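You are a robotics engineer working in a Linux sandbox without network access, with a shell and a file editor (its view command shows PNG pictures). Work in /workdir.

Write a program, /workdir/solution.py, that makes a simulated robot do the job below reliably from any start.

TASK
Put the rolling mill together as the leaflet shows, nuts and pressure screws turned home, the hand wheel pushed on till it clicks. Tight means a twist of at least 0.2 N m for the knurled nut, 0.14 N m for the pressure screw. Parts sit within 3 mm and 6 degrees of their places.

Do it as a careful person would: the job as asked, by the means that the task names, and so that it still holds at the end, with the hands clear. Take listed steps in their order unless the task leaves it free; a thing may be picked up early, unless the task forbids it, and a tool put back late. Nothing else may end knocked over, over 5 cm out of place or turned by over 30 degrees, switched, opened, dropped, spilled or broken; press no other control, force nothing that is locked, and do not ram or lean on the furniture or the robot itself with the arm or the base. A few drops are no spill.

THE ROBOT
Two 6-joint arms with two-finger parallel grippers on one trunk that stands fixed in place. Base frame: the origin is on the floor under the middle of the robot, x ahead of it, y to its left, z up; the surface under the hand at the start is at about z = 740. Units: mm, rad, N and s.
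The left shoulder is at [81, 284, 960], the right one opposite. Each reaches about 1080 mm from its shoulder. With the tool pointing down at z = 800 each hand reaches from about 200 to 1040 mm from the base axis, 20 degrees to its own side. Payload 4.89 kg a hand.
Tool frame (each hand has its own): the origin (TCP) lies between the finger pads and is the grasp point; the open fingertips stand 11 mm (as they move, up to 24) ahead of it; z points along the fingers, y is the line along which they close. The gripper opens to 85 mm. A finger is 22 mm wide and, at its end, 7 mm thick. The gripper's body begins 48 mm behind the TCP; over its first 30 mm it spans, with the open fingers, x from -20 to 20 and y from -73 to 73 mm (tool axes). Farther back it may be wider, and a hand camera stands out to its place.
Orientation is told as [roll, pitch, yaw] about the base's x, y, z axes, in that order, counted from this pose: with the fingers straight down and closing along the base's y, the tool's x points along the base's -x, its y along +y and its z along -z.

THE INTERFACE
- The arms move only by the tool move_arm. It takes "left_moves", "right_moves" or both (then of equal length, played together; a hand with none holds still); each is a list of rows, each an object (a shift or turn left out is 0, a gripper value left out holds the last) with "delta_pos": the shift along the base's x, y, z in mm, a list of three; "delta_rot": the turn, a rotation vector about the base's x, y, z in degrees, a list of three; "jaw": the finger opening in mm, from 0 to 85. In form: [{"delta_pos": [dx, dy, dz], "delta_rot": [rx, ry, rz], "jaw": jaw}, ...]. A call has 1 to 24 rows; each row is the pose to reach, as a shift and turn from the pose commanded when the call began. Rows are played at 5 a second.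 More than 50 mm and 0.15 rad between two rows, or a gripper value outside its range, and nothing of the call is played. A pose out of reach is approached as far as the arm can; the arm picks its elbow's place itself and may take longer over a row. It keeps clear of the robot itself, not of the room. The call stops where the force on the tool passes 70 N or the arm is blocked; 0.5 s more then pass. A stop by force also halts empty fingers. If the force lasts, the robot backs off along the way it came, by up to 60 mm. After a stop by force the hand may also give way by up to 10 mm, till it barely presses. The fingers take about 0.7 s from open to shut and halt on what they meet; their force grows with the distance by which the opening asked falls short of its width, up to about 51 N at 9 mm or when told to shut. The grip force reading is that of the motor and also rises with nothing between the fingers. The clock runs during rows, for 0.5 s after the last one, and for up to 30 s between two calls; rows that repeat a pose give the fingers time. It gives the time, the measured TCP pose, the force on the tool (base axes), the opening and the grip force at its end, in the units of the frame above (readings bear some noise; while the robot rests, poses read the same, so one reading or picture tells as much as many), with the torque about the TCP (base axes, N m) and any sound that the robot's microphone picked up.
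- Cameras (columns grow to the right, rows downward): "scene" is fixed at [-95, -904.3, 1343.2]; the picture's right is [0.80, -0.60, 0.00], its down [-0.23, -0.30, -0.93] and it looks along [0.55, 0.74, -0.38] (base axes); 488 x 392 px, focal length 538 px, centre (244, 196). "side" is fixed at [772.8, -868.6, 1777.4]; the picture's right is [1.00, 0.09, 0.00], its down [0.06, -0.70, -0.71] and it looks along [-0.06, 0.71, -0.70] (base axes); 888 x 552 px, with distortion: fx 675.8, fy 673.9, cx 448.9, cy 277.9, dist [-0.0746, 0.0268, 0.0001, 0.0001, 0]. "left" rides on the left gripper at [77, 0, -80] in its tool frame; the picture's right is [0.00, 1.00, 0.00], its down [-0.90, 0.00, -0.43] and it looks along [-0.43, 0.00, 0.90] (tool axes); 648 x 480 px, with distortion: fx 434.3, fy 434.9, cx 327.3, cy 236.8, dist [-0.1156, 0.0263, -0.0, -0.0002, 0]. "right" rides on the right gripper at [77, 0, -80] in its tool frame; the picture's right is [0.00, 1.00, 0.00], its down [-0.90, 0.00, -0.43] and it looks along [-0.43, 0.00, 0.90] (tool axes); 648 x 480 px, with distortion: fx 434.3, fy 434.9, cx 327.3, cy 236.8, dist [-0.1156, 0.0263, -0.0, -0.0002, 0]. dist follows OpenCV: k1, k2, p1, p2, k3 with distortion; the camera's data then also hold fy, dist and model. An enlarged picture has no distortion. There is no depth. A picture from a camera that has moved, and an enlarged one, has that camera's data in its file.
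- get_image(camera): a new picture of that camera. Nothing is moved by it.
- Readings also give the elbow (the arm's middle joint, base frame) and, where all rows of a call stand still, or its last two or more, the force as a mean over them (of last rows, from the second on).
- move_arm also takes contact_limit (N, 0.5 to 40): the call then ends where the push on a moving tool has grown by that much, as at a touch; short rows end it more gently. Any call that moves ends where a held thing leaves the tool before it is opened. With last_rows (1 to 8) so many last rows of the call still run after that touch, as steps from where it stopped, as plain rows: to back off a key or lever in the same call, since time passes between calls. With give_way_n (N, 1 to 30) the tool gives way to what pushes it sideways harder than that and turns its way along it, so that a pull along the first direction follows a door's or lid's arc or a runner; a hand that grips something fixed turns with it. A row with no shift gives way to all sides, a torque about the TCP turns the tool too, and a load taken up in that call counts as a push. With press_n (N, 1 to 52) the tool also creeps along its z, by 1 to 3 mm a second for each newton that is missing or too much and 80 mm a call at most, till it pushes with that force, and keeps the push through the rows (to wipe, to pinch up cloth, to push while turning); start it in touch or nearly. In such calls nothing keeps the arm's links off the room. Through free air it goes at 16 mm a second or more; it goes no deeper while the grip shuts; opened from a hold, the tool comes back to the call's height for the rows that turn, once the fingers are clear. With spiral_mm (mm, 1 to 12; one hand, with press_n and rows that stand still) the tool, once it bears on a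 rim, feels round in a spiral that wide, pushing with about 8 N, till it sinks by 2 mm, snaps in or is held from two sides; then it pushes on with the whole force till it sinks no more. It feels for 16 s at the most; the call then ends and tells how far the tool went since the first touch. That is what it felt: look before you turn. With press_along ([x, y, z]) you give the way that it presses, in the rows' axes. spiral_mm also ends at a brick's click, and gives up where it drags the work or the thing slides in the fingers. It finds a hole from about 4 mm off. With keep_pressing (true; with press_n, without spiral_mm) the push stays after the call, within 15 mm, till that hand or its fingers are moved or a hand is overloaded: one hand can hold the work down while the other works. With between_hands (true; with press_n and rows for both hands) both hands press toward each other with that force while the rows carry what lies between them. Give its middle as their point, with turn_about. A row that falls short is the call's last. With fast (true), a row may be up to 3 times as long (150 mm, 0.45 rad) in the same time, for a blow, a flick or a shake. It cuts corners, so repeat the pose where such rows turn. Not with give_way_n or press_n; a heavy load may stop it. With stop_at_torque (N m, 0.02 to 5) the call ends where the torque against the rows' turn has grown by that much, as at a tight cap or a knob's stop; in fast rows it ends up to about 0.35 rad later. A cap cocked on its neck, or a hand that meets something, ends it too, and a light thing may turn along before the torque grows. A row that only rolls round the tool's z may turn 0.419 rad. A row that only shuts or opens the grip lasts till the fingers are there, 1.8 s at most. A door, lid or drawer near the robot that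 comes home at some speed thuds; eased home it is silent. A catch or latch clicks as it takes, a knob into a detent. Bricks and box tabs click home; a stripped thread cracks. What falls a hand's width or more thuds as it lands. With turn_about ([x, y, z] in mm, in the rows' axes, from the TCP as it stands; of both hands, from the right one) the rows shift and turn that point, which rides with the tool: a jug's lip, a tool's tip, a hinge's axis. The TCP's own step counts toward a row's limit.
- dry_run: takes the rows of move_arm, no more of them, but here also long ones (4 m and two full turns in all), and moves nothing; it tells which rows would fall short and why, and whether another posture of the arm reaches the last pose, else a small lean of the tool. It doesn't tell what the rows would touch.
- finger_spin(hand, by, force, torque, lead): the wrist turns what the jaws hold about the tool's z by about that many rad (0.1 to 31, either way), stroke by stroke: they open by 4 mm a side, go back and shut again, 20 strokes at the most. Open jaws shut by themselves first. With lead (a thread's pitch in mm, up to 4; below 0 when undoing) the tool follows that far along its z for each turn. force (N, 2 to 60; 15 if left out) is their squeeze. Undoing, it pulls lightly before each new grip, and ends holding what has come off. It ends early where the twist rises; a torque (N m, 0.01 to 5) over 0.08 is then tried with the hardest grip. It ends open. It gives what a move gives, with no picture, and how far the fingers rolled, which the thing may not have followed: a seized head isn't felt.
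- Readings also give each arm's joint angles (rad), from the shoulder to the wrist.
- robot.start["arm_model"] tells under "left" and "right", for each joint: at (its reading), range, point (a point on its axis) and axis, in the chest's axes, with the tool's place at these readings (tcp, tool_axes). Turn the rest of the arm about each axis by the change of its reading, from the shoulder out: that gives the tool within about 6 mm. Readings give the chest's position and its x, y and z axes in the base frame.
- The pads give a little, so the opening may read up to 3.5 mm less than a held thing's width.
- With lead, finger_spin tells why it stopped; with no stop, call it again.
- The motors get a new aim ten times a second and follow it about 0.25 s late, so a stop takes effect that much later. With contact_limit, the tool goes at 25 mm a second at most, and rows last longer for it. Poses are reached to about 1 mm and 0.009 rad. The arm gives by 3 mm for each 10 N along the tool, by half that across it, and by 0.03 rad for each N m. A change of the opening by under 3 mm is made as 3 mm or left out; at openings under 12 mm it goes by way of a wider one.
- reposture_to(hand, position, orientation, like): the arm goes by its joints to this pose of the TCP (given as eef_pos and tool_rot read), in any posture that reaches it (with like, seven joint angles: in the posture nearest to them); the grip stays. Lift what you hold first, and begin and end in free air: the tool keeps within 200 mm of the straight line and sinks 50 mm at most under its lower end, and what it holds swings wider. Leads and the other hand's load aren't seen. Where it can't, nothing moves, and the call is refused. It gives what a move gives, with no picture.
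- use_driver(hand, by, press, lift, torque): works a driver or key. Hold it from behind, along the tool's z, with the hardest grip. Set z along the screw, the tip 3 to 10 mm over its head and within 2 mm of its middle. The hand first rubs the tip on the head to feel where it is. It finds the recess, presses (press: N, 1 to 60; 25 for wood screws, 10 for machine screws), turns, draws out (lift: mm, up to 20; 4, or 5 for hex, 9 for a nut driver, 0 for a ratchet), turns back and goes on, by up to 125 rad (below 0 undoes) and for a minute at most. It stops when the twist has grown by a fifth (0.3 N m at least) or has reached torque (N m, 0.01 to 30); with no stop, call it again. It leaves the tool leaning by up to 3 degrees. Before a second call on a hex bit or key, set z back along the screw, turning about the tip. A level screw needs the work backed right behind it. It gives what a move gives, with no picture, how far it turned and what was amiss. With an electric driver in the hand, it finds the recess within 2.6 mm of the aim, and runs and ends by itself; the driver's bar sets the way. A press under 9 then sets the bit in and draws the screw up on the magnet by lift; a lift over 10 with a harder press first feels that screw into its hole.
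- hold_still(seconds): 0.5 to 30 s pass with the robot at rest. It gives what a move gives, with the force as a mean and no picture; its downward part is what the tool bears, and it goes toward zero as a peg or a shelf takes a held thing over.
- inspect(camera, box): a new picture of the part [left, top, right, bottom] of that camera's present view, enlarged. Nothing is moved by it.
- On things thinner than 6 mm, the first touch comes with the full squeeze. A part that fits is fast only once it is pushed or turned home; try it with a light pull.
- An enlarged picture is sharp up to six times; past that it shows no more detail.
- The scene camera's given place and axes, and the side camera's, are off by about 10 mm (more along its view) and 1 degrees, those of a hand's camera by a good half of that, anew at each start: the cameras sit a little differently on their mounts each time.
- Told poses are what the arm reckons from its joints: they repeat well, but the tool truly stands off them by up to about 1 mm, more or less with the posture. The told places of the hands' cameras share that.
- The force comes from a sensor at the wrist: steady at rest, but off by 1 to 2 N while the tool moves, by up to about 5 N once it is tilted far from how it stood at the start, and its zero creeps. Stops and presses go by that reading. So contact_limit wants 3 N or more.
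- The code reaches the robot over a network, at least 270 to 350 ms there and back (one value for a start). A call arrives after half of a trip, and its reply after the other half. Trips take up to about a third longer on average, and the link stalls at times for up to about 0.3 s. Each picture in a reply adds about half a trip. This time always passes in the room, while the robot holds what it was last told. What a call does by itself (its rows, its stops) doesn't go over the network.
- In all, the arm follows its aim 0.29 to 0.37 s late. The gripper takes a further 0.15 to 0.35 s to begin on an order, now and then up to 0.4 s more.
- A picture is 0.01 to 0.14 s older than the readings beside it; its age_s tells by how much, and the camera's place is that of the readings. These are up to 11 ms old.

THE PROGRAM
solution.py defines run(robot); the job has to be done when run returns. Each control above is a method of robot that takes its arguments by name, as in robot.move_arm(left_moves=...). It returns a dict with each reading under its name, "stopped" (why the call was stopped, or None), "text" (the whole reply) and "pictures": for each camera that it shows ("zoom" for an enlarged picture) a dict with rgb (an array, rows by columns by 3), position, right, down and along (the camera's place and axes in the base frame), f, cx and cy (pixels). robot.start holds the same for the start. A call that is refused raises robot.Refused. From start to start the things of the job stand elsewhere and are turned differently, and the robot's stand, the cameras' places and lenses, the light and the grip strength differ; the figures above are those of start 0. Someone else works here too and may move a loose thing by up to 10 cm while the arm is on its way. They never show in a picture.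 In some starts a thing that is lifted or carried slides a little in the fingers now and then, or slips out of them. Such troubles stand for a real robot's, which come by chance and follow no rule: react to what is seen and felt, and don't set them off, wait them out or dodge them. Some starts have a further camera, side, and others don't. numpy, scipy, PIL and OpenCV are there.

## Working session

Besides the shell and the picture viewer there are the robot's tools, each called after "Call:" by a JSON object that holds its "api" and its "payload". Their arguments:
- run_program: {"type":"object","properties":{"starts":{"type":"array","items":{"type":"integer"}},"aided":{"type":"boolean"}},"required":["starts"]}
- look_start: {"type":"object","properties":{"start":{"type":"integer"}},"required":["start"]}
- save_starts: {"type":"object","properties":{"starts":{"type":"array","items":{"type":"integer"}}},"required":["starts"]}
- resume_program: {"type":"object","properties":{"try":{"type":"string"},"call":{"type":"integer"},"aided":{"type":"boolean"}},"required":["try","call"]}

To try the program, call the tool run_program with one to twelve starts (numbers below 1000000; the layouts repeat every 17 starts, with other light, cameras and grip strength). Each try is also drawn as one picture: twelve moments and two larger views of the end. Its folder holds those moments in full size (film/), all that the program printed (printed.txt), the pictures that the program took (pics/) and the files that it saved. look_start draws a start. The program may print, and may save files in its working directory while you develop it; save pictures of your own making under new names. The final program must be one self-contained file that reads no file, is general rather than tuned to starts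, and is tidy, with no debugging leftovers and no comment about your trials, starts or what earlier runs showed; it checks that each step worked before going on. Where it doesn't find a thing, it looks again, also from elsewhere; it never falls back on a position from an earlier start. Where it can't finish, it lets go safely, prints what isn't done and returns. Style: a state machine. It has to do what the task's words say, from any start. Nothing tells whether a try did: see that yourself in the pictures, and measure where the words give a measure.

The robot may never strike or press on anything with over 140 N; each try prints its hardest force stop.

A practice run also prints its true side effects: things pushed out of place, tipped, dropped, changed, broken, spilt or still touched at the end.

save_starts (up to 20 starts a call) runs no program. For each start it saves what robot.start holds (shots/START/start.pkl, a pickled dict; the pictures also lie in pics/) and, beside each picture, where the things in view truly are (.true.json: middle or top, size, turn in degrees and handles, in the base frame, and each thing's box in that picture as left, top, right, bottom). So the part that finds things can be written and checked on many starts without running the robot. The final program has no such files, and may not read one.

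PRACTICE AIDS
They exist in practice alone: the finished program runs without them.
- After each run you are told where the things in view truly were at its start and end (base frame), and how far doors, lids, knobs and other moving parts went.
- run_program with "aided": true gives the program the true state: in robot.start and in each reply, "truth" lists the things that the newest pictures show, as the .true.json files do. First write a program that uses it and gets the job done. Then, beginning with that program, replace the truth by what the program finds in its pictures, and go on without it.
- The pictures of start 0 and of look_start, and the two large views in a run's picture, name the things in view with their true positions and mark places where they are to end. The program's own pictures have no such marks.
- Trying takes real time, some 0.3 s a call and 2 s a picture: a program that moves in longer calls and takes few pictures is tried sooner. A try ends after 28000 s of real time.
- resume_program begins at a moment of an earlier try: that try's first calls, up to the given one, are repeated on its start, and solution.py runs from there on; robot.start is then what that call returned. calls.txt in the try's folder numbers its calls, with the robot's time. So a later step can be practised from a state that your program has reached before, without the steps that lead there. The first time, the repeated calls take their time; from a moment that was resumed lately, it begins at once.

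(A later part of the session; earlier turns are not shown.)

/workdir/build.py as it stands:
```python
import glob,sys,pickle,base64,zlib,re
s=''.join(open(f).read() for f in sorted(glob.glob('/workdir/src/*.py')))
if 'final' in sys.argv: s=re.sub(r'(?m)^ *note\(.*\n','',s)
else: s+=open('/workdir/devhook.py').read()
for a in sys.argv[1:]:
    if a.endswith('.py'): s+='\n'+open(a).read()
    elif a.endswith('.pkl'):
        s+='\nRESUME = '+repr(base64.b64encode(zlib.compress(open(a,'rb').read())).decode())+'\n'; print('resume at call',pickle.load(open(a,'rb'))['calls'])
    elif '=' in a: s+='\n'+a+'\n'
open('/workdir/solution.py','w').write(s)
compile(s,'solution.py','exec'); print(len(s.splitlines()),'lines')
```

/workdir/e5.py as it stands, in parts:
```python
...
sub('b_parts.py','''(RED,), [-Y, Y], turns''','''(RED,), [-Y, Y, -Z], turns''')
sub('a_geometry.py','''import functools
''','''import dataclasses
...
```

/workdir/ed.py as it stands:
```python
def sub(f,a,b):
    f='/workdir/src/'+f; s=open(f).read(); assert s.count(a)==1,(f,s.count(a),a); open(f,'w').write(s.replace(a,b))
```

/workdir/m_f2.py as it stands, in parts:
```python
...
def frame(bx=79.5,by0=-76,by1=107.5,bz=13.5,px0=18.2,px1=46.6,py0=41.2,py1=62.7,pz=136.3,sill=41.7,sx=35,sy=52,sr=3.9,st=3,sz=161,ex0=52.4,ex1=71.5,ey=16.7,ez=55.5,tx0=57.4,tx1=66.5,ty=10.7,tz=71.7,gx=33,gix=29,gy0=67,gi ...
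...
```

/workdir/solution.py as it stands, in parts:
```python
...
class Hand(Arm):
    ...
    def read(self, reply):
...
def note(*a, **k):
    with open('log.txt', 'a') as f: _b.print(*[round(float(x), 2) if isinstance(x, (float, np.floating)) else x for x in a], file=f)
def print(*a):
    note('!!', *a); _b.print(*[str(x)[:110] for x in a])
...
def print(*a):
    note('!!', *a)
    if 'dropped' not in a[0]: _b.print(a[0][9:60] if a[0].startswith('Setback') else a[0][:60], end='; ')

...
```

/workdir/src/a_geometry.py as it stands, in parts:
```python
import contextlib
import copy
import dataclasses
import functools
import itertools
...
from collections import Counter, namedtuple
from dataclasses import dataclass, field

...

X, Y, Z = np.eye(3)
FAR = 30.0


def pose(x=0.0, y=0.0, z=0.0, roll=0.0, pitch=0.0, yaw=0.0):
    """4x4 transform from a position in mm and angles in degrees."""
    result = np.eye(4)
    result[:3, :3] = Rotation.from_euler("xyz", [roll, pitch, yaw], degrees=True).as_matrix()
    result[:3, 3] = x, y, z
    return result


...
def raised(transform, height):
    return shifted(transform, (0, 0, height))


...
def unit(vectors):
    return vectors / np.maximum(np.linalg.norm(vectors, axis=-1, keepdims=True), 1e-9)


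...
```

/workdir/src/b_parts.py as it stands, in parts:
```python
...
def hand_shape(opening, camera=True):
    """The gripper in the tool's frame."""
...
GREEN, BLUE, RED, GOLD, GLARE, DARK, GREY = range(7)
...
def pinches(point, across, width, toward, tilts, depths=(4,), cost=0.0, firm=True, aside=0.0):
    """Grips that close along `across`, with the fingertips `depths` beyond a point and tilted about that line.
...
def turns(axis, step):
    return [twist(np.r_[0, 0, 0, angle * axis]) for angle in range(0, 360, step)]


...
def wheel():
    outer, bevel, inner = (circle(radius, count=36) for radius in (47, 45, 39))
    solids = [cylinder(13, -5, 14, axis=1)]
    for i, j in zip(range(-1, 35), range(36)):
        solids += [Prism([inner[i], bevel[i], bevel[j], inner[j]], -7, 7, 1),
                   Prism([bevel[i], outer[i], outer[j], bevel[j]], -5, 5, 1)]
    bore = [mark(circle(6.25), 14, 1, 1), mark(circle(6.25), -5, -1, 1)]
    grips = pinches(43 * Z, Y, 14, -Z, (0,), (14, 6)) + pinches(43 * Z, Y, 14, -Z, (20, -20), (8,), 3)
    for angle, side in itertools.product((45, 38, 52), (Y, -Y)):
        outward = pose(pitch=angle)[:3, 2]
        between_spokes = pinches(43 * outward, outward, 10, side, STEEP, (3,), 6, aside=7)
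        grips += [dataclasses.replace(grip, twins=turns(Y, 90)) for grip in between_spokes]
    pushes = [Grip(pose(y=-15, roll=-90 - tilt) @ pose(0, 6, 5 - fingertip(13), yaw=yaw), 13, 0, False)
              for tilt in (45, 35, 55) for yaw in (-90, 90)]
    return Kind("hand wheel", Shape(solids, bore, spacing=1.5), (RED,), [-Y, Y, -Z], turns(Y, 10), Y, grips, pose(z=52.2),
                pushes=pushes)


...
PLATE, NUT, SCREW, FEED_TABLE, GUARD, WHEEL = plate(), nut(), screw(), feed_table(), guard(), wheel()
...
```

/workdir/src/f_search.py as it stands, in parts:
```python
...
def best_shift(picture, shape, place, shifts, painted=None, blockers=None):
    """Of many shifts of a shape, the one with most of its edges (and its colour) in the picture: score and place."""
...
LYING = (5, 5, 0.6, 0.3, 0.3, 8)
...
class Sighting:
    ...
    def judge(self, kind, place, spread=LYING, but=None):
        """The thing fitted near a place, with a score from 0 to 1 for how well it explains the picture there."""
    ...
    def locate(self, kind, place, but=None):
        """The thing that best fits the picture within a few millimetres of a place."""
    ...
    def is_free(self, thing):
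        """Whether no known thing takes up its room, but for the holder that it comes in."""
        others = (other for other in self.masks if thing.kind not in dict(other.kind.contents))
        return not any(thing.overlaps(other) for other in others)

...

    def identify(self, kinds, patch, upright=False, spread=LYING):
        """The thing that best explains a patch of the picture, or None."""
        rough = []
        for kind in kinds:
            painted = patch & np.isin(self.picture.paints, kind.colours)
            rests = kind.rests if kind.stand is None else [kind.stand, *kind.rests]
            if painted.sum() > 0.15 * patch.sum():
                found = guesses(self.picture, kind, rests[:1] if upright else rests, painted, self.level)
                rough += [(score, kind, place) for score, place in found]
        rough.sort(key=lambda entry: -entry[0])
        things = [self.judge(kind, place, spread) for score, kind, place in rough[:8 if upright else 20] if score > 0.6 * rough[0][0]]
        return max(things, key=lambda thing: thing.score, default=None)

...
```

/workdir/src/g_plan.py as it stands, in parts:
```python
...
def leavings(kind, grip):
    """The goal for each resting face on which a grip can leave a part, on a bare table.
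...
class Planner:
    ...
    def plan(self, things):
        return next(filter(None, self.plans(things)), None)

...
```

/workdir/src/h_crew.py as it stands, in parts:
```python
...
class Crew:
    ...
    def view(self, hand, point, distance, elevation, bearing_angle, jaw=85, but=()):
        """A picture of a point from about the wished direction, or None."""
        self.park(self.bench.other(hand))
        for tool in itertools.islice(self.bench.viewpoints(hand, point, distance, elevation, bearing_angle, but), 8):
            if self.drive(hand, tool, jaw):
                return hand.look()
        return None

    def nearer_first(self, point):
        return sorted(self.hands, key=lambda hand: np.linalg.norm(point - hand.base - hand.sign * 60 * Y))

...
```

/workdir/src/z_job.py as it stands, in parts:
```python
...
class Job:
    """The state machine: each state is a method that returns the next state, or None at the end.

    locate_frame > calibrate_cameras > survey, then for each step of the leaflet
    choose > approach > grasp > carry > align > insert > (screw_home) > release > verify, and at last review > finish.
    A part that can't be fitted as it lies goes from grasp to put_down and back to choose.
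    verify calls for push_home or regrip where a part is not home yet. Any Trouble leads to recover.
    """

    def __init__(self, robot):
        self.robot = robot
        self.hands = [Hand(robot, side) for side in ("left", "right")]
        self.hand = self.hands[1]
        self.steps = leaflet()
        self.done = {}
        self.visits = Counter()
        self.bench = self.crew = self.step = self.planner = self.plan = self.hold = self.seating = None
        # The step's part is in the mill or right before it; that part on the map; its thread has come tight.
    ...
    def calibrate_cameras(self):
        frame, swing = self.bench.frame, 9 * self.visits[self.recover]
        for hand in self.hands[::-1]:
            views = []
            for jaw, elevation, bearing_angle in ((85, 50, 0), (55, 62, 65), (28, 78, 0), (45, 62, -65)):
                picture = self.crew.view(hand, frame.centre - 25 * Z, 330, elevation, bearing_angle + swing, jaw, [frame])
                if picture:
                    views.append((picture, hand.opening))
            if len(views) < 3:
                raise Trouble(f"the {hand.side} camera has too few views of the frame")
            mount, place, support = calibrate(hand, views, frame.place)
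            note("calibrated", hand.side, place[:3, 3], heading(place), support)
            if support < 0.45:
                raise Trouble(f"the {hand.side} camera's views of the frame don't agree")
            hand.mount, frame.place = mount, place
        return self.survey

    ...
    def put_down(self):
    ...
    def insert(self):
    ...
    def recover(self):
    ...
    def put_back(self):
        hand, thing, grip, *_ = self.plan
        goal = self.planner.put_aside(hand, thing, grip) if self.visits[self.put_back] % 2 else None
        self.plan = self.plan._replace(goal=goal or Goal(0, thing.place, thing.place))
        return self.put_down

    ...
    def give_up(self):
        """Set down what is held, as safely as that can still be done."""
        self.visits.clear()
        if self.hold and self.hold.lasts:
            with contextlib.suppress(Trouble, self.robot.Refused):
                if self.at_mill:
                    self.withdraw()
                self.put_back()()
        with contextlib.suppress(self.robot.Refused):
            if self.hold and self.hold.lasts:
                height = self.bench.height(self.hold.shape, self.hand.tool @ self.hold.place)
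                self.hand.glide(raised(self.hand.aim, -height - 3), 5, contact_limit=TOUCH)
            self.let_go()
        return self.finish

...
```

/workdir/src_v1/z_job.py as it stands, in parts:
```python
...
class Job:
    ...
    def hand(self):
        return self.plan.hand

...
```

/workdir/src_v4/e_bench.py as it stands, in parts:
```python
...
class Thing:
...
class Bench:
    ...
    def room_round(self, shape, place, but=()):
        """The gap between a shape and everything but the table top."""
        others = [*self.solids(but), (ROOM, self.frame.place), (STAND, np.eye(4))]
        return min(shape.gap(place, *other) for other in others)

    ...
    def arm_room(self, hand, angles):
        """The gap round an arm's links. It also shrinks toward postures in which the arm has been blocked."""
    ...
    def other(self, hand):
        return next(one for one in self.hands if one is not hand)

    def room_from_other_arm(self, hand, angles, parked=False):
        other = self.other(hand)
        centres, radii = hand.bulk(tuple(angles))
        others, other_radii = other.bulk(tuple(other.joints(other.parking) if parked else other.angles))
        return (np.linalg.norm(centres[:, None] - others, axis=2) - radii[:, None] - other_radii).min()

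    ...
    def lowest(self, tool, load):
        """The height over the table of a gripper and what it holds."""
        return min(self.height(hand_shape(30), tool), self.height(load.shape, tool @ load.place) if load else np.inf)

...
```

```bash
cd /workdir && cp -r src src_v5 && cat ed.py && python3 build.py final && awk 'length>120 {print FILENAME": "FNR": "length": "$0}' src/*.py | grep -v 'note(' ; python3 -m pyflakes --version; python3 -m pycodestyle --version; python3 --version
```

```text
def sub(f,a,b):
    f='/workdir/src/'+f; s=open(f).read(); assert s.count(a)==1,(f,s.count(a),a); open(f,'w').write(s.replace(a,b))
2347 lines
src/b_parts.py: 108: 123:         self.pushes = self.pushes or pinches(top, Y, 13, -Z, (0,), (0,)) + pinches(top + 3 * Z, Y, 13, -Z, (20, -20), (0,))
src/b_parts.py: 248: 122:     return Kind("hand wheel", Shape(solids, bore, spacing=1.5), (RED,), [-Y, Y, -Z], turns(Y, 10), Y, grips, pose(z=52.2),
src/b_parts.py: 263: 121:     Kind("roller cradle", Shape([box(-74.5, 74.5, -49.7, 49.7, 0, 7), *RIBS]), (GOLD, GREY, GLARE, DARK), twins=[pose()],
src/e_bench.py: 96: 124:         lifted, inward = raised(tool, max(height - self.lowest(tool, load), 0)), unit((hand.base - tool[:3, 3]) * (1, 1, 0))
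src/e_bench.py: 196: 132:             if min(self.arm_room(hand, angles), self.room_round(hand_shape(85), tool), self.room_from_other_arm(hand, angles)) < 18:
src/f_search.py: 107: 121:         return [(thing.kind.shape, thing.place) for thing, mask in self.masks.items() if thing is not but and mask.any()]
src/f_search.py: 159: 122:             starts += [place @ pose(x=x) for x in (3, -3)] + [place @ pose(yaw=yaw) for yaw in (12, -12) if kind is SCREW]
src/f_search.py: 180: 122:                 if kind in kinds and self.is_free(Thing(kind, place)) and (thing := self.locate(kind, place)).score > 0.4:
src/f_search.py: 195: 134:         things = [self.judge(kind, place, spread) for score, kind, place in rough[:8 if upright else 20] if score > 0.6 * rough[0][0]]
src/f_search.py: 249: 122:     place = max((best_shift(other.picture, shape, place, depths) for other in sightings[1:]), key=lambda pair: pair[0])[1]
src/g_plan.py: 191: 123:             stage = [(grip, goal) for grip in kind.grips for index, goal in leavings(kind, grip).items() if index in faces]
src/g_plan.py: 210: 121:         """A goal moved to where a hand can leave a thing so, and from where it can go on to the stage after; or None."""
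src/g_plan.py: 244: 123:         goals = sorted(leavings(thing.kind, grip).values(), key=lambda goal: goal.cost) if thing.kind.stand is None else ()
src/h_crew.py: 101: 125:         pictures = (self.view(hand, point, distance, elevation, bearing_angle, but=but) for hand in self.nearer_first(point))
src/z_job.py: 121: 122:                 picture = self.crew.view(hand, frame.centre - 25 * Z, 330, elevation, bearing_angle + swing, jaw, [frame])
src/z_job.py: 378: 129:         """Look for what is lost: first where it was and under the hand, then all over the bench, each time from another side."""
src/z_job.py: 380: 122:             self.leads = [np.r_[point[:2], self.bench.level] for point in (self.hand.tool[:3, 3], self.plan.thing.centre)]
Python 3.13.15
python3.13: No module named pyflakes
python3.13: No module named pycodestyle
```

```bash
cd /workdir && cat > /tmp/tidy.py <<'EOF'
import sys; sys.path.insert(0,'/workdir')
from ed import sub
sub('a_geometry.py','import contextlib\nimport copy\nimport dataclasses\n','''"""Puts a small rolling mill together with a two-armed robot.

The hand cameras find each part by fitting a model of its edges to their pictures. A planner chooses an arm and a grip
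that suit both the way the part lies and its seat, and the state machine `Job`, at the end of this file, fits the parts
in the leaflet's order, checking each before it goes on. Lengths are in mm; angles are in degrees, joint angles in rad.
"""

import contextlib
import copy
''')
sub('a_geometry.py','import dataclass, field','import dataclass, field, replace')
sub('a_geometry.py','X, Y, Z = np.eye(3)\nFAR = 30.0','X, Y, Z = np.eye(3)\n# Gaps wider than this are not told apart.\nFAR = 30.0')
sub('b_parts.py','dataclasses.replace(','replace(')
sub('b_parts.py','''        self.pushes = self.pushes or pinches(top, Y, 13, -Z, (0,), (0,)) + pinches(top + 3 * Z, Y, 13, -Z, (20, -20), (0,))
''','''        if not self.pushes:
            self.pushes = pinches(top, Y, 13, -Z, (0,), (0,)) + pinches(top + 3 * Z, Y, 13, -Z, (20, -20), (0,))
''')
sub('b_parts.py','''turns(Y, 10), Y, grips, pose(z=52.2),
                pushes=pushes)''','''turns(Y, 10), Y, grips,
                stand=pose(z=52.2), pushes=pushes)''')
sub('b_parts.py','''(GOLD, GREY, GLARE, DARK), twins=[pose()],
         contents=[(LONG''','''(GOLD, GREY, GLARE, DARK),
         twins=[pose()], contents=[(LONG''')
sub('e_bench.py','''        lifted, inward = raised(tool, max(height - self.lowest(tool, load), 0)), unit((hand.base - tool[:3, 3]) * (1, 1, 0))
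''','''        lifted = raised(tool, max(height - self.lowest(tool, load), 0))
        inward = unit((hand.base - tool[:3, 3]) * (1, 1, 0))
''')
sub('e_bench.py','''            if min(self.arm_room(hand, angles), self.room_round(hand_shape(85), tool), self.room_from_other_arm(hand, angles)) < 18:
''','''            if min(self.arm_room(hand, angles), self.room_round(hand_shape(85), tool),
                   self.room_from_other_arm(hand, angles)) < 18:
''')
sub('f_search.py','''        return [(thing.kind.shape, thing.place) for thing, mask in self.masks.items() if thing is not but and mask.any()]
''','''        return [(thing.kind.shape, thing.place) for thing, mask in self.masks.items()
                if thing is not but and mask.any()]
''')
sub('f_search.py','''            starts += [place @ pose(x=x) for x in (3, -3)] + [place @ pose(yaw=yaw) for yaw in (12, -12) if kind is SCREW]
''','''            starts += [place @ pose(x=x) for x in (3, -3)]
        if kind is SCREW:
            starts += [place @ pose(yaw=yaw) for yaw in (12, -12)]
''')
sub('f_search.py','''                if kind in kinds and self.is_free(Thing(kind, place)) and (thing := self.locate(kind, place)).score > 0.4:
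''','''                vacant = kind in kinds and self.is_free(Thing(kind, place))
                if vacant and (thing := self.locate(kind, place)).score > 0.4:
''')
sub('f_search.py','''        things = [self.judge(kind, place, spread) for score, kind, place in rough[:8 if upright else 20] if score > 0.6 * rough[0][0]]
''','''        things = [self.judge(kind, place) for score, kind, place in rough[:8 if upright else 20]
                  if score > 0.6 * rough[0][0]]
''')
sub('f_search.py','def identify(self, kinds, patch, upright=False, spread=LYING):','def identify(self, kinds, patch, upright):')
sub('f_search.py','''    place = max((best_shift(other.picture, shape, place, depths) for other in sightings[1:]), key=lambda pair: pair[0])[1]
''','''    along_ray = [best_shift(other.picture, shape, place, depths) for other in sightings[1:]]
    place = max(along_ray, key=lambda pair: pair[0])[1]
''')
sub('g_plan.py','''            stage = [(grip, goal) for grip in kind.grips for index, goal in leavings(kind, grip).items() if index in faces]
''','''            stage = [(grip, goal) for grip in kind.grips
                     for index, goal in leavings(kind, grip).items() if index in faces]
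''')
sub('g_plan.py','"""A goal moved to where a hand can leave a thing so, and from where it can go on to the stage after; or None."""',
 '"""A goal moved to where a hand can leave a thing so, and whence it can go on to the stage after; or None."""')
sub('g_plan.py','''        goals = sorted(leavings(thing.kind, grip).values(), key=lambda goal: goal.cost) if thing.kind.stand is None else ()
''','''        if thing.kind.stand is not None:
            return None
        goals = sorted(leavings(thing.kind, grip).values(), key=lambda goal: goal.cost)
''')
sub('h_crew.py','''        pictures = (self.view(hand, point, distance, elevation, bearing_angle, but=but) for hand in self.nearer_first(point))
        return next((picture for picture in pictures if picture), None)
''','''        for hand in self.nearer_first(point):
            if picture := self.view(hand, point, distance, elevation, bearing_angle, but=but):
                return picture
        return None
''')
sub('z_job.py','''        frame, swing = self.bench.frame, 9 * self.visits[self.recover]
''','''        frame, swing = self.bench.frame, 9 * self.visits[self.recover]
        middle = frame.centre - 25 * Z
''')
sub('z_job.py','self.crew.view(hand, frame.centre - 25 * Z, 330,','self.crew.view(hand, middle, 330,')
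sub('z_job.py','"""Look for what is lost: first where it was and under the hand, then all over the bench, each time from another side."""',
 '"""Look for what is lost: where it was, under the hand and all over the bench, each time from another side."""')
sub('z_job.py','''            self.leads = [np.r_[point[:2], self.bench.level] for point in (self.hand.tool[:3, 3], self.plan.thing.centre)]
''','''            points = self.hand.tool[:3, 3], self.plan.thing.centre
            self.leads = [np.r_[point[:2], self.bench.level] for point in points]
''')
sub('z_job.py','''                self.put_back()()
''','''                self.put_back()
                self.put_down()
''')
sub('z_job.py','''    verify calls for push_home or regrip where a part is not home yet. Any Trouble leads to recover.
''','''    verify calls for push_home or regrip where a part is not home yet.
    Any Trouble leads to recover, and from there to withdraw or put_back with a part that is still held,
    or to search and rummage for one that is lost. A state that comes round too often leads to give_up.
''')
EOF
python3 /tmp/tidy.py && sed -n 1,16p src/g_plan.py >/dev/null; python3 - <<'EOF'
import re
for f in ('g_plan','h_crew'):
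    p=f'/workdir/src/{f}.py'; s=open(p).read()
    if f=='g_plan': s=s.rstrip('\n')+'\n'
    open(p,'w').write(s)
EOF
python3 build.py final && awk 'length>120 {print FILENAME": "FNR": "length": "$0}' solution.py
cat > lint.py <<'EOF'
import ast,re,collections
src=open('solution.py').read(); tree=ast.parse(src)
# unused locals / args
for fn in ast.walk(tree):
    if isinstance(fn,(ast.FunctionDef,ast.Lambda)):
        st={n.id for n in ast.walk(fn) if isinstance(n,ast.Name) and isinstance(n.ctx,ast.Store)}|{a.arg for a in fn.args.args}
        ld={n.id for n in ast.walk(fn) if isinstance(n,ast.Name) and isinstance(n.ctx,ast.Load)}
        u=st-ld-{'_','self'}
        if u: print('unused local',getattr(fn,'name','lambda'),fn.lineno,u)
words=collections.Counter(re.findall(r'[A-Za-z_]\w*',src))
for n in ast.walk(tree):
    if isinstance(n,(ast.FunctionDef,ast.ClassDef)) and words[n.name]<2: print('unused def',n.name)
    if isinstance(n,ast.Attribute) and isinstance(n.ctx,ast.Store):
        if not any(isinstance(m,ast.Attribute) and isinstance(m.ctx,ast.Load) and m.attr==n.attr for m in ast.walk(tree)): print('unused attr',n.attr,n.lineno)
for n in tree.body:
    if isinstance(n,ast.Assign):
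        for t in ast.walk(n):
            if isinstance(t,ast.Name) and isinstance(t.ctx,ast.Store) and words[t.id]<2: print('unused global',t.id)
    if isinstance(n,(ast.Import,ast.ImportFrom)):
        for a in n.names:
            if words[(a.asname or a.name)]<2: print('unused import',a.name)
print('triple blanks',[src[:m.start()].count('\n')+1 for m in re.finditer(r'\n\n\n\n',src)])
print('note' , 'note(' in src)
EOF
python3 lint.py
```

```text
2371 lines
unused def __post_init__
unused attr index 170
unused attr share 170
triple blanks []
note False
```

```bash
cd /workdir && grep -n '\.index\b\|\.share\b\|\.edges\b' src/*.py *.py | grep -v '^solution' | cut -c1-170; cat t11.py | head -60
```

```text
src/a_geometry.py:100:        self.edges = np.stack([np.vstack([bottom, top, bottom]),
src/a_geometry.py:110:        result.edges = self.edges @ transform[:3, :3].T
src/a_geometry.py:111:        result.edges[:, :2] += transform[:3, 3]
src/a_geometry.py:160:        self.edges = edges = np.vstack([solid.edges for solid in prisms] + list(marks))
src/a_geometry.py:170:        self.index, self.share = index[keep], share[keep]
dev.py:35:            e=build(**{**dims,f:dims[f]+.01}).edges[sh.index]; dP.append(e[:,0]+sh.share[:,None]*(e[:,1]-e[:,0]))
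devhook.py:43:    return dict(things=[(t.kind.name, t.place, t.loose, t.score) for t in th], done=[(L.index(s), th.index(t)) for s, t in job.done.items() if t in th], cal
devhook.py:44:                held=job.hold and job.plan and (job.plan.thing.kind.name, job.hold.place), step=job.step and L.index(job.step),
e1.py:92:a=s.index('    @functools.cached_property\n    def regrips'); b=s.index('    def free_spots')
e1.py:109:a=s.index('    def set_down'); b=s.index('    def make_room')
e3.py:39:a=s.index('def seen_by_both'); b=s.index('def blue_patch')
e3.py:78:a=s.index('    def locate_leaflet'); b=s.index('    def look_over')
e3.py:86:a=s.index('    def search(self)'); b=s.index('    # -- the end')
t15.py:13:            for st in steps[:steps.index(step)]:
# kinematic dry run of the whole state machine: t11.py layout[:seed] ...
import dev,time,sys
from dev import *
from t7 import world
from types import SimpleNamespace as NS
G=Job.advance.__globals__
class Fake:
    Refused=KeyError
    def __init__(s,start): s.start=start; s.rows=0
    def reply(s,h,T,w):
        a=h.joints(T)
        if a is None: raise Trouble('UNREACHABLE')
        return {'stopped':None,'text':'heard: snap rose to the torque',h.side+'_eef_pos':T[:3,3],h.side+'_tool_rot':Rotation.from_matrix((T@pose(pitch=-180))[:3,:3]).as_euler('xyz'),h.side+'_joint angles':np.insert(a,2,0),h.side+'_grip_width':w,h.side+'_gripper_force':0}
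    def move_arm(s,**k):
        h=s.job.hands['left_moves' not in k]; rows=k[h.side+'_moves']; w=rows[0].get('jaw',h.opening); s.rows+=len(rows); last=h.aim
        for r in rows:
            T=moved(h.aim,np.r_[r['delta_pos'],r['delta_rot']]); d=difference(last,T); last=T
            assert np.linalg.norm(d[:3])<50 and np.linalg.norm(d[3:])<8.59,d
        if w==0: w=s.job.plan.grip.width
        return s.reply(h,T,w)
    def finger_spin(s,hand,**k):
        h=s.job.hand; return s.reply(h,s.job.seating.tool,h.opening)
class FHold:
    lasts=True
    def __init__(s,hand,bench,shape,places): s.shape,s.place,s.width=shape,inverse(hand.tool)@places[0]@twist(rng.normal(size=6)*.3),hand.opening
    def follow(s,p): return 0
G['Hold']=FHold; G['note']=lambda *a:None
Hand.look=lambda h:NS(tool=h.tool)
Crew.sighting=lambda s,p:NS(locate=lambda k,pl,but=None:Thing(k,pl),reconsider=lambda t,s,k:s)
Crew.frame_in=lambda s,p,x:s.bench.frame.place
Crew.refresh=lambda s,p,k,u=True:[]
Crew.place_leaflet=lambda s:None
def find(s,step,hand):
    p=next(s.examine(step.kind,s.bench.frame.place@step.seat,hand),None)
    if p is None: out.append('NOVIEW')
    return 9 if step.thread and not job.tight else 0
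Crew.find_in_seat=find
_ex=Bench.explore
def ex(s,*a):
    t=time.time(); r=_ex(s,*a); out.append(f'X{"" if r else "FAIL"}{len(job.done)}:{time.time()-t:.0f}s'); return r
Bench.explore=ex
_fg=Job.forget
Job.search=lambda s:(s.bench.things.append(s.plan.thing) if s.plan and s.plan.thing not in s.bench.things else 0,s.choose)[1]
G['print']=lambda *a:out.append(f'[{len(job.done)} {str(a[0])[:60]}]')
for arg in sys.argv[1:]:
    s,seed=(list(map(int,arg.split(':')))+[0])[:2]; rng=np.random.default_rng(seed); out=[]; t0=time.time()
    b=world(s); r=Fake(pickle.load(open(f'shots/{s}/start.pkl','rb'))); job=r.job=Job(r); b.hands=job.hands; job.bench=b; job.crew=Crew(job.hands,b)
    free=[t for t in b.things if t.loose and t.kind.stand is None]
    for t in free[-1:]+(list(rng.choice(free,4)) if seed else []):   # the unseen nut, and things moved by someone
        old=t.place
        for k in range(200):
            t.place=(b.frame.place@pose(rng.uniform(-220,200),rng.uniform(-200,300)) if t is free[-1] else shifted(old,np.r_[rng.uniform(-70,70,2),0])@pose(yaw=rng.uniform(-30,30)))
            c=apply(inverse(b.frame.place),t.centre)
            if b.room_round(t.kind.shape,t.place,[t])>15 and c[0]>-225 and c[1]<500: break
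        else: t.place=old
    job.run(job.survey)
    out=[o for i,o in enumerate(out) if o not in out[max(0,i-1):i]]
    if 'Not done' in out[-1]: out.append(str([(t.kind.name[:5],apply(inverse(b.frame.place),t.centre).round().tolist()) for t in job.at_hand()])+str(b.frame.place[:2,3]))
    print(arg,' '.join(out),r.rows,'rows',round(time.time()-t0),'s',flush=True)
```

```bash
cd /workdir && python3 - <<'EOF'
from ed import sub
sub('a_geometry.py','self.edges = edges = np.vstack([solid.edges','edges = np.vstack([solid.edges')
sub('a_geometry.py','        self.index, self.share = index[keep], share[keep]\n','')
EOF
export OMP_NUM_THREADS=1 OPENBLAS_NUM_THREADS=1; python3 build.py; head -20 dev.py
(timeout 560 python3 t11.py 0 2 4 6 8 10 12 14 16 > o1.txt 2>&1 &) ; timeout 560 python3 t11.py 1 3 5 7 9 11 13 15 > o2.txt 2>&1; sleep 5; cat o1.txt o2.txt | cut -c1-250
```

```text
2464 lines
import pickle,glob,os,sys
def load(*names):
    g={'note':print}
    for f in sorted(glob.glob('/workdir/src/*.py')):
        if not names or os.path.basename(f)[0] in names: exec(compile(open(f).read(),f,'exec'),g)
    return g
globals().update(load(*os.environ.get('MODS','')))
from mont import mont
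def campose(p):
    T=np.eye(4); R=np.c_[p['right'],p['down'],p['along']]; u,_,v=np.linalg.svd(R); T[:3,:3]=u@v; T[:3,3]=p['position']; return T
def toolpose(st,h):
    return pose(*st[h+'_eef_pos'],*np.degrees(st[h+'_tool_rot']))@np.diag([-1.,1,-1,1])
def told_mount(start,h):
    s=pickle.load(open(f'/workdir/shots/{start}/start.pkl','rb')); return inverse(toolpose(s,h))@campose(s['pictures'][h])
def P(run,name,mounts=None,start=0):
    d=pickle.load(open(glob.glob(f'/workdir/runs/{run}*/{name}.pkl')[0],'rb')); st=d['state']
    h='left' if np.linalg.norm(d['position']-st['left_eef_pos'])<130 else 'right'
    m=told_mount(start,h)
    p=Picture(d,campose(d)@inverse(m),m if mounts is None else mounts[h]); p.hand=h; p.width=st[h+'_grip_width']; p.name=name
    return p
0 X9:0s [20 The rolling mill is put together.] 1685 rows 19 s
2 X13:0s [20 The rolling mill is put together.] 1897 rows 30 s
4 X3:0s X9:0s [20 The rolling mill is put together.] 1872 rows 20 s
6 X19:0s [20 The rolling mill is put together.] 1531 rows 21 s
8 [20 The rolling mill is put together.] 1939 rows 45 s
10 X9:0s X19:0s [20 The rolling mill is put together.] 1487 rows 22 s
12 X19:0s [20 The rolling mill is put together.] 1487 rows 18 s
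14 X19:0s [20 The rolling mill is put together.] 1400 rows 17 s
1 [20 The rolling mill is put together.] 1698 rows 30 s
3 X9:0s X19:0s [20 The rolling mill is put together.] 1475 rows 20 s
5 X0:0s X19:0s [20 The rolling mill is put together.] 1352 rows 17 s
7 X8:0s [20 The rolling mill is put together.] 1885 rows 32 s
9 X4:0s X4:1s [20 The rolling mill is put together.] 1856 rows 27 s
11 X13:0s [20 The rolling mill is put together.] 1660 rows 31 s
13 [20 The rolling mill is put together.] 1663 rows 24 s
15 [20 The rolling mill is put together.] 1746 rows 20 s
```

Call:
{"api": "run_program", "payload": {"starts": [102,105,107,110,112,113,116,118]}}

```text
start 102: the program ran to its end; ended at 2084 s after 472 calls; force stops 0; side effects: none; picture: runs/032_start102/film.png
truly, at the start (base frame, mm): saddle bearing middle [531.0, 238.0, 750.0], turned -106.0 degrees; saddle bearing middle [516.0, 298.0, 750.0], turned -116.0 degrees; double bearing middle [611.0, 347.0, 760.0], turned -81.0 degrees; double bearing middle [897.0, 327.0, 760.0], turned 12.0 degrees; arch bearing middle [838.0, 159.0, 756.0], turned -93.0 degrees; arch bearing middle [704.0, 203.0, 756.0], turned -90.0 degrees; long roller middle [707.0, -240.0, 768.0], turned 0.0 degrees; short roller middle [793.0, -224.0, 768.0], turned -180.0 degrees; bridge plate middle [685.0, 421.0, 746.0], turned -18.0 degrees; bridge plate middle [516.0, 395.0, 746.0], turned 164.0 degrees; feed table middle [506.0, 141.0, 756.0], turned -46.0 degrees; feed table middle [548.0, -20.0, 756.0], turned 142.0 degrees; gear guard middle [841.0, 441.0, 799.0], turned 134.0 degrees; knurled nut middle [477.0, -107.0, 747.0], turned -65.0 degrees; knurled nut middle [871.0, -28.0, 747.0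], turned -56.0 degrees; knurled nut middle [617.0, 289.0, 747.0], turned 4.0 degrees
truly, at the end (base frame, mm): saddle bearing middle [700.0, -3.0, 792.0], turned -90.0 degrees; saddle bearing middle [700.0, 102.0, 792.0], turned -90.0 degrees; double bearing middle [700.0, 102.0, 822.0], turned -90.0 degrees; double bearing middle [700.0, -3.0, 822.0], turned 90.0 degrees; arch bearing middle [700.0, 102.0, 859.0], turned -90.0 degrees; arch bearing middle [700.0, -2.0, 859.0], turned 90.0 degrees; long roller middle [700.0, 46.0, 802.0], turned 0.0 degrees; short roller middle [701.0, 61.0, 843.0], turned 180.0 degrees; bridge plate middle [700.0, 102.0, 883.0], turned -90.0 degrees; bridge plate middle [700.0, -2.0, 883.0], turned 90.0 degrees; feed table middle [762.0, 50.0, 812.0], turned -90.0 degrees; feed table middle [638.0, 50.0, 812.0], turned 90.0 degrees; gear guard middle [700.0, 136.0, 813.0], turned -90.0 degrees; knurled nut middle [735.0, -2.0, 896.0], turned -21.0 degrees; knurled nut middle [665.0, -2.0, 896.0], turned -72.0 degrees; knurled nut middle [735.0, 102.0, 896.0], turned -9.0 degrees
Setback: the right arm was stopped on its way: stopped in row 5 (right hand): the held thing left the tool; th
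The rolling mill is put together.

start 105: the program ran to its end; ended at 2117 s after 500 calls; force stops 0; side effects: none; picture: runs/032_start105/film.png
truly, at the start (base frame, mm): saddle bearing middle [374.0, 213.0, 750.0], turned -104.0 degrees; saddle bearing middle [383.0, 408.0, 750.0], turned -70.0 degrees; double bearing middle [364.0, 1.0, 760.0], turned 47.0 degrees; double bearing middle [485.0, 283.0, 760.0], turned 87.0 degrees; arch bearing middle [554.0, 287.0, 756.0], turned -103.0 degrees; arch bearing middle [519.0, 399.0, 756.0], turned -99.0 degrees; long roller middle [557.0, -189.0, 768.0], turned 0.0 degrees; short roller middle [643.0, -174.0, 768.0], turned -180.0 degrees; bridge plate middle [627.0, 573.0, 746.0], turned -83.0 degrees; bridge plate middle [472.0, 528.0, 746.0], turned -37.0 degrees; feed table middle [432.0, -115.0, 756.0], turned -163.0 degrees; feed table middle [493.0, -375.0, 756.0], turned 0.0 degrees; gear guard middle [383.0, 337.0, 799.0], turned -176.0 degrees; knurled nut middle [418.0, 132.0, 747.0], turned -77.0 degrees; knurled nut middle [372.0, 109.0, 747.0], turned -110.0 degrees; knurled nut middle [567.0, -57.0, 747.0], turned 176.0 degrees
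truly, at the end (base frame, mm): saddle bearing middle [550.0, 152.0, 792.0], turned -90.0 degrees; saddle bearing middle [550.0, 48.0, 792.0], turned -90.0 degrees; double bearing middle [550.0, 48.0, 822.0], turned 90.0 degrees; double bearing middle [550.0, 152.0, 822.0], turned 90.0 degrees; arch bearing middle [550.0, 48.0, 859.0], turned -90.0 degrees; arch bearing middle [550.0, 152.0, 859.0], turned -90.0 degrees; long roller middle [550.0, 97.0, 802.0], turned 0.0 degrees; short roller middle [551.0, 111.0, 843.0], turned -180.0 degrees; bridge plate middle [550.0, 48.0, 883.0], turned 90.0 degrees; bridge plate middle [550.0, 152.0, 883.0], turned -90.0 degrees; feed table middle [612.0, 100.0, 812.0], turned -90.0 degrees; feed table middle [488.0, 100.0, 812.0], turned 90.0 degrees; gear guard middle [550.0, 185.0, 813.0], turned -90.0 degrees; knurled nut middle [585.0, 48.0, 896.0], turned -74.0 degrees; knurled nut middle [585.0, 152.0, 896.0], turned -89.0 degrees; knurled nut middle [515.0, 152.0, 896.0], turned -166.0 degrees
Setback: the fingers missed the saddle bearing
Setback: the bridge plate did not come up
Setback: the bridge plate did not come up
Setback: the feed table did not come up
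Setback: the gear guard can't be fitted as it is held
Setback: the gear guard did not reach the table
Setback: the gear guard did not reach the table
Setback: the left arm was stopped on its way: stopped in row 2 (left hand): the held thing left the tool; the 
The rolling mill is put together.

start 107: the program ran to its end; ended at 1853 s after 444 calls; force stops 0; side effects: none; picture: runs/032_start107/film.png
truly, at the start (base frame, mm): saddle bearing middle [302.0, 191.0, 750.0], turned -82.0 degrees; saddle bearing middle [340.0, 340.0, 750.0], turned -88.0 degrees; double bearing middle [367.0, 29.0, 760.0], turned 125.0 degrees; double bearing middle [650.0, 76.0, 760.0], turned 12.0 degrees; arch bearing middle [631.0, 184.0, 756.0], turned -124.0 degrees; arch bearing middle [403.0, 234.0, 756.0], turned -99.0 degrees; long roller middle [507.0, -239.0, 768.0], turned 0.0 degrees; short roller middle [593.0, -224.0, 768.0], turned -180.0 degrees; bridge plate middle [698.0, 370.0, 746.0], turned 141.0 degrees; bridge plate middle [477.0, 432.0, 746.0], turned 82.0 degrees; feed table middle [396.0, -76.0, 756.0], turned -169.0 degrees; feed table middle [420.0, -161.0, 756.0], turned -55.0 degrees; gear guard middle [460.0, 310.0, 799.0], turned 13.0 degrees; knurled nut middle [344.0, 86.0, 747.0], turned 175.0 degrees; knurled nut middle [288.0, 18.0, 747.0], turned 15.0 degrees; knurled nut middle [485.0, 208.0, 747.0], turned -36.0 degrees
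truly, at the end (base frame, mm): saddle bearing middle [500.0, -2.0, 792.0], turned -90.0 degrees; saddle bearing middle [500.0, 102.0, 792.0], turned -90.0 degrees; double bearing middle [500.0, -2.0, 822.0], turned 90.0 degrees; double bearing middle [500.0, 103.0, 822.0], turned 90.0 degrees; arch bearing middle [500.0, -2.0, 859.0], turned -90.0 degrees; arch bearing middle [500.0, 102.0, 859.0], turned -90.0 degrees; long roller middle [500.0, 47.0, 802.0], turned 0.0 degrees; short roller middle [501.0, 62.0, 843.0], turned 180.0 degrees; bridge plate middle [500.0, -2.0, 883.0], turned 90.0 degrees; bridge plate middle [500.0, 101.0, 883.0], turned 90.0 degrees; feed table middle [438.0, 50.0, 812.0], turned -90.0 degrees; feed table middle [562.0, 50.0, 812.0], turned -90.0 degrees; gear guard middle [500.0, 136.0, 813.0], turned -90.0 degrees; knurled nut middle [465.0, 102.0, 896.0], turned 129.0 degrees; knurled nut middle [535.0, -2.0, 896.0], turned 49.0 degrees; knurled nut middle [535.0, 102.0, 896.0], turned -13.0 degrees
The rolling mill is put together.

start 110: the program ran to its end; ended at 2350 s after 574 calls; force stops 0; side effects: none; picture: runs/032_start110/film.png
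truly, at the start (base frame, mm): saddle bearing middle [604.0, 257.0, 750.0], turned -75.0 degrees; saddle bearing middle [681.0, 257.0, 750.0], turned -111.0 degrees; double bearing middle [634.0, 175.0, 760.0], turned 26.0 degrees; double bearing middle [624.0, 482.0, 760.0], turned 75.0 degrees; arch bearing middle [825.0, 241.0, 756.0], turned -118.0 degrees; arch bearing middle [842.0, 322.0, 756.0], turned -91.0 degrees; long roller middle [807.0, -240.0, 768.0], turned 0.0 degrees; short roller middle [893.0, -224.0, 768.0], turned -180.0 degrees; bridge plate middle [756.0, 385.0, 746.0], turned -102.0 degrees; bridge plate middle [774.0, 498.0, 746.0], turned -29.0 degrees; feed table middle [933.0, -92.0, 756.0], turned -152.0 degrees; feed table middle [640.0, -192.0, 756.0], turned 122.0 degrees; gear guard middle [894.0, 418.0, 799.0], turned 143.0 degrees; knurled nut middle [772.0, 310.0, 747.0], turned 145.0 degrees; knurled nut middle [847.0, -66.0, 747.0], turned -109.0 degrees; knurled nut middle [922.0, 53.0, 747.0], turned 25.0 degrees
truly, at the end (base frame, mm): saddle bearing middle [800.0, 102.0, 792.0], turned -90.0 degrees; saddle bearing middle [800.0, -3.0, 792.0], turned -90.0 degrees; double bearing middle [800.0, 102.0, 822.0], turned 90.0 degrees; double bearing middle [800.0, -3.0, 822.0], turned -90.0 degrees; arch bearing middle [800.0, -2.0, 859.0], turned -90.0 degrees; arch bearing middle [800.0, 102.0, 859.0], turned -90.0 degrees; long roller middle [800.0, 46.0, 802.0], turned 0.0 degrees; short roller middle [801.0, 60.0, 843.0], turned -180.0 degrees; bridge plate middle [800.0, 102.0, 883.0], turned -90.0 degrees; bridge plate middle [799.0, -2.0, 883.0], turned -90.0 degrees; feed table middle [738.0, 50.0, 812.0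], turned -90.0 degrees; feed table middle [862.0, 50.0, 812.0], turned 90.0 degrees; gear guard middle [800.0, 136.0, 813.0], turned -90.0 degrees; knurled nut middle [835.0, 102.0, 896.0], turned 134.0 degrees; knurled nut middle [835.0, -2.0, 896.0], turned 103.0 degrees; knurled nut middle [765.0, -2.0, 896.0], turned 47.0 degrees
Setback: the fingers missed the saddle bearing
Setback: the saddle bearing did not come up
Setback: the left arm was stopped on its way: stopped in row 6 (left hand): the held thing left the tool; the 
Setback: the left arm was stopped on its way: stopped in row 4 (left hand): the held thing left the tool; the 
Setback: the knurled nut did not come up
Setback: the feed table did not come up
The rolling mill is put together.

start 112: the program ran to its end; ended at 1977 s after 488 calls; force stops 0; side effects: none; picture: runs/032_start112/film.png
truly, at the start (base frame, mm): saddle bearing middle [390.0, 236.0, 750.0], turned -62.0 degrees; saddle bearing middle [496.0, 387.0, 750.0], turned -101.0 degrees; double bearing middle [613.0, -38.0, 760.0], turned 31.0 degrees; double bearing middle [577.0, 543.0, 760.0], turned -19.0 degrees; arch bearing middle [522.0, 266.0, 756.0], turned -72.0 degrees; arch bearing middle [546.0, 325.0, 756.0], turned -68.0 degrees; long roller middle [557.0, -190.0, 768.0], turned 0.0 degrees; short roller middle [643.0, -174.0, 768.0], turned -180.0 degrees; bridge plate middle [501.0, 587.0, 746.0], turned 160.0 degrees; bridge plate middle [386.0, 505.0, 746.0], turned -122.0 degrees; feed table middle [526.0, -43.0, 756.0], turned -146.0 degrees; feed table middle [397.0, -121.0, 756.0], turned -31.0 degrees; gear guard middle [401.0, 389.0, 799.0], turned 49.0 degrees; knurled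 nut middle [368.0, 86.0, 747.0], turned 26.0 degrees; knurled nut middle [416.0, 122.0, 747.0], turned 77.0 degrees; knurled nut middle [331.0, 307.0, 747.0], turned 179.0 degrees
truly, at the end (base frame, mm): saddle bearing middle [550.0, 152.0, 792.0], turned -90.0 degrees; saddle bearing middle [550.0, 48.0, 792.0], turned 90.0 degrees; double bearing middle [550.0, 48.0, 822.0], turned 90.0 degrees; double bearing middle [550.0, 152.0, 822.0], turned -90.0 degrees; arch bearing middle [550.0, 48.0, 859.0], turned -90.0 degrees; arch bearing middle [550.0, 152.0, 859.0], turned -90.0 degrees; long roller middle [550.0, 96.0, 802.0], turned 0.0 degrees; short roller middle [550.0, 110.0, 843.0], turned 180.0 degrees; bridge plate middle [549.0, 48.0, 883.0], turned 90.0 degrees; bridge plate middle [549.0, 152.0, 883.0], turned -90.0 degrees; feed table middle [488.0, 100.0, 812.0], turned 90.0 degrees; feed table middle [612.0, 100.0, 812.0], turned 90.0 degrees; gear guard middle [550.0, 186.0, 813.0], turned -90.0 degrees; knurled nut middle [515.0, 152.0, 896.0], turned 36.0 degrees; knurled nut middle [515.0, 48.0, 896.0], turned 87.0 degrees; knurled nut middle [585.0, 152.0, 896.0], turned 166.0 degrees
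Setback: the right arm was stopped on its way: stopped in row 4 (right hand): the held thing left the tool; th
Setback: the double bearing did not come up
Setback: the hand wheel did not come up
The rolling mill is put together.

start 113: the program ran to its end; ended at 2319 s after 643 calls; force stops 0; side effects: mill screw1 on the floor; picture: runs/032_start113/film.png
truly, at the start (base frame, mm): saddle bearing middle [696.0, 192.0, 750.0], turned -75.0 degrees; saddle bearing middle [592.0, 314.0, 750.0], turned -86.0 degrees; double bearing middle [611.0, 48.0, 760.0], turned -148.0 degrees; double bearing middle [730.0, -86.0, 760.0], turned 161.0 degrees; arch bearing middle [816.0, 222.0, 756.0], turned -95.0 degrees; arch bearing middle [837.0, 335.0, 756.0], turned -63.0 degrees; long roller middle [807.0, -240.0, 768.0], turned 0.0 degrees; short roller middle [893.0, -224.0, 768.0], turned -180.0 degrees; bridge plate middle [686.0, 419.0, 746.0], turned -23.0 degrees; bridge plate middle [799.0, 437.0, 746.0], turned 141.0 degrees; feed table middle [722.0, -469.0, 756.0], turned 148.0 degrees; feed table middle [655.0, -154.0, 756.0], turned 72.0 degrees; gear guard middle [729.0, 286.0, 799.0], turned -60.0 degrees; knurled nut middle [607.0, 392.0, 747.0], turned -44.0 degrees; knurled nut middle [644.0, -250.0, 747.0], turned 97.0 degrees; knurled nut middle [926.0, 75.0, 747.0], turned -33.0 degrees
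truly, at the end (base frame, mm): saddle bearing middle [800.0, -2.0, 792.0], turned -90.0 degrees; saddle bearing middle [800.0, 102.0, 792.0], turned -90.0 degrees; double bearing middle [800.0, 102.0, 822.0], turned -90.0 degrees; double bearing middle [800.0, -3.0, 822.0], turned 90.0 degrees; arch bearing middle [800.0, 102.0, 859.0], turned -90.0 degrees; arch bearing middle [800.0, -2.0, 859.0], turned -90.0 degrees; long roller middle [800.0, 45.0, 802.0], turned 0.0 degrees; short roller middle [800.0, 60.0, 843.0], turned -180.0 degrees; bridge plate middle [800.0, 102.0, 883.0], turned -90.0 degrees; bridge plate middle [800.0, -2.0, 883.0], turned 90.0 degrees; feed table middle [722.0, -469.0, 756.0], turned 148.0 degrees; feed table middle [655.0, -154.0, 756.0], turned 72.0 degrees; gear guard middle [729.0, 286.0, 799.0], turned -60.0 degrees; knurled nut middle [765.0, 102.0, 896.0], turned -65.0 degrees; knurled nut middle [835.0, -2.0, 896.0], turned 135.0 degrees; knurled nut middle [765.0, -2.0, 896.0], turned 114.0 degrees
Setback: the pressure screw is not in its seat
Not done: pressure screw, feed table, feed table, gear guard, hand wheel

start 116: the program ran to its end; ended at 2180 s after 502 calls; force stops 0; side effects: none; picture: runs/032_start116/film.png
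truly, at the start (base frame, mm): saddle bearing middle [366.0, 273.0, 750.0], turned -93.0 degrees; saddle bearing middle [432.0, 260.0, 750.0], turned -125.0 degrees; double bearing middle [571.0, 416.0, 760.0], turned -62.0 degrees; double bearing middle [669.0, 444.0, 760.0], turned -109.0 degrees; arch bearing middle [643.0, 247.0, 756.0], turned -105.0 degrees; arch bearing middle [564.0, 349.0, 756.0], turned -102.0 degrees; long roller middle [557.0, -190.0, 768.0], turned 0.0 degrees; short roller middle [643.0, -174.0, 768.0], turned -180.0 degrees; bridge plate middle [414.0, 131.0, 746.0], turned 13.0 degrees; bridge plate middle [418.0, 481.0, 746.0], turned 80.0 degrees; feed table middle [583.0, -40.0, 756.0], turned 179.0 degrees; feed table middle [340.0, 153.0, 756.0], turned 29.0 degrees; gear guard middle [521.0, 515.0, 799.0], turned 26.0 degrees; knurled nut middle [426.0, 29.0, 747.0], turned 13.0 degrees; knurled nut middle [665.0, 123.0, 747.0], turned -57.0 degrees; knurled nut middle [337.0, 56.0, 747.0], turned -22.0 degrees
truly, at the end (base frame, mm): saddle bearing middle [550.0, 48.0, 792.0], turned -90.0 degrees; saddle bearing middle [550.0, 152.0, 792.0], turned -90.0 degrees; double bearing middle [550.0, 152.0, 822.0], turned -90.0 degrees; double bearing middle [550.0, 48.0, 822.0], turned -90.0 degrees; arch bearing middle [550.0, 48.0, 859.0], turned -90.0 degrees; arch bearing middle [550.0, 152.0, 859.0], turned -90.0 degrees; long roller middle [550.0, 96.0, 802.0], turned 0.0 degrees; short roller middle [550.0, 111.0, 843.0], turned -180.0 degrees; bridge plate middle [550.0, 48.0, 883.0], turned 90.0 degrees; bridge plate middle [549.0, 152.0, 883.0], turned 90.0 degrees; feed table middle [488.0, 100.0, 812.0], turned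 90.0 degrees; feed table middle [612.0, 100.0, 812.0], turned 90.0 degrees; gear guard middle [550.0, 186.0, 813.0], turned -90.0 degrees; knurled nut middle [585.0, 48.0, 896.0], turned 36.0 degrees; knurled nut middle [515.0, 48.0, 896.0], turned 61.0 degrees; knurled nut middle [515.0, 152.0, 896.0], turned -15.0 degrees
Setback: the saddle bearing is not seen where it was
Setback: the knurled nut did not come up
Setback: the hand wheel is not in its seat
The rolling mill is put together.

start 118: the program ran to its end; ended at 2040 s after 495 calls; force stops 0; side effects: none; picture: runs/032_start118/film.png
truly, at the start (base frame, mm): saddle bearing middle [598.0, 332.0, 750.0], turned -111.0 degrees; saddle bearing middle [646.0, 458.0, 750.0], turned -85.0 degrees; double bearing middle [938.0, 209.0, 760.0], turned 142.0 degrees; double bearing middle [623.0, 154.0, 760.0], turned -88.0 degrees; arch bearing middle [831.0, 346.0, 756.0], turned -68.0 degrees; arch bearing middle [919.0, 302.0, 756.0], turned -91.0 degrees; long roller middle [807.0, -140.0, 768.0], turned 0.0 degrees; short roller middle [893.0, -124.0, 768.0], turned -180.0 degrees; bridge plate middle [738.0, 375.0, 746.0], turned 104.0 degrees; bridge plate middle [744.0, 535.0, 746.0], turned 133.0 degrees; feed table middle [931.0, 36.0, 756.0], turned -46.0 degrees; feed table middle [614.0, -5.0, 756.0], turned 131.0 degrees; gear guard middle [984.0, 575.0, 799.0], turned 112.0 degrees; knurled nut middle [608.0, 533.0, 747.0], turned 169.0 degrees; knurled nut middle [696.0, -78.0, 747.0], turned 63.0 degrees; knurled nut middle [738.0, 307.0, 747.0], turned -71.0 degrees
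truly, at the end (base frame, mm): saddle bearing middle [800.0, 97.0, 792.0], turned -90.0 degrees; saddle bearing middle [800.0, 202.0, 792.0], turned -90.0 degrees; double bearing middle [800.0, 98.0, 822.0], turned 90.0 degrees; double bearing middle [800.0, 202.0, 822.0], turned -90.0 degrees; arch bearing middle [800.0, 202.0, 859.0], turned -90.0 degrees; arch bearing middle [800.0, 98.0, 859.0], turned -90.0 degrees; long roller middle [800.0, 146.0, 802.0], turned 180.0 degrees; short roller middle [801.0, 161.0, 843.0], turned 0.0 degrees; bridge plate middle [800.0, 201.0, 883.0], turned 90.0 degrees; bridge plate middle [800.0, 98.0, 883.0], turned 90.0 degrees; feed table middle [738.0, 150.0, 812.0], turned -90.0 degrees; feed table middle [862.0, 150.0, 812.0], turned 90.0 degrees; gear guard middle [800.0, 235.0, 813.0], turned -90.0 degrees; knurled nut middle [765.0, 98.0, 896.0], turned 121.0 degrees; knurled nut middle [765.0, 202.0, 896.0], turned 77.0 degrees; knurled nut middle [835.0, 202.0, 896.0], turned -83.0 degrees
The rolling mill is put together.
```

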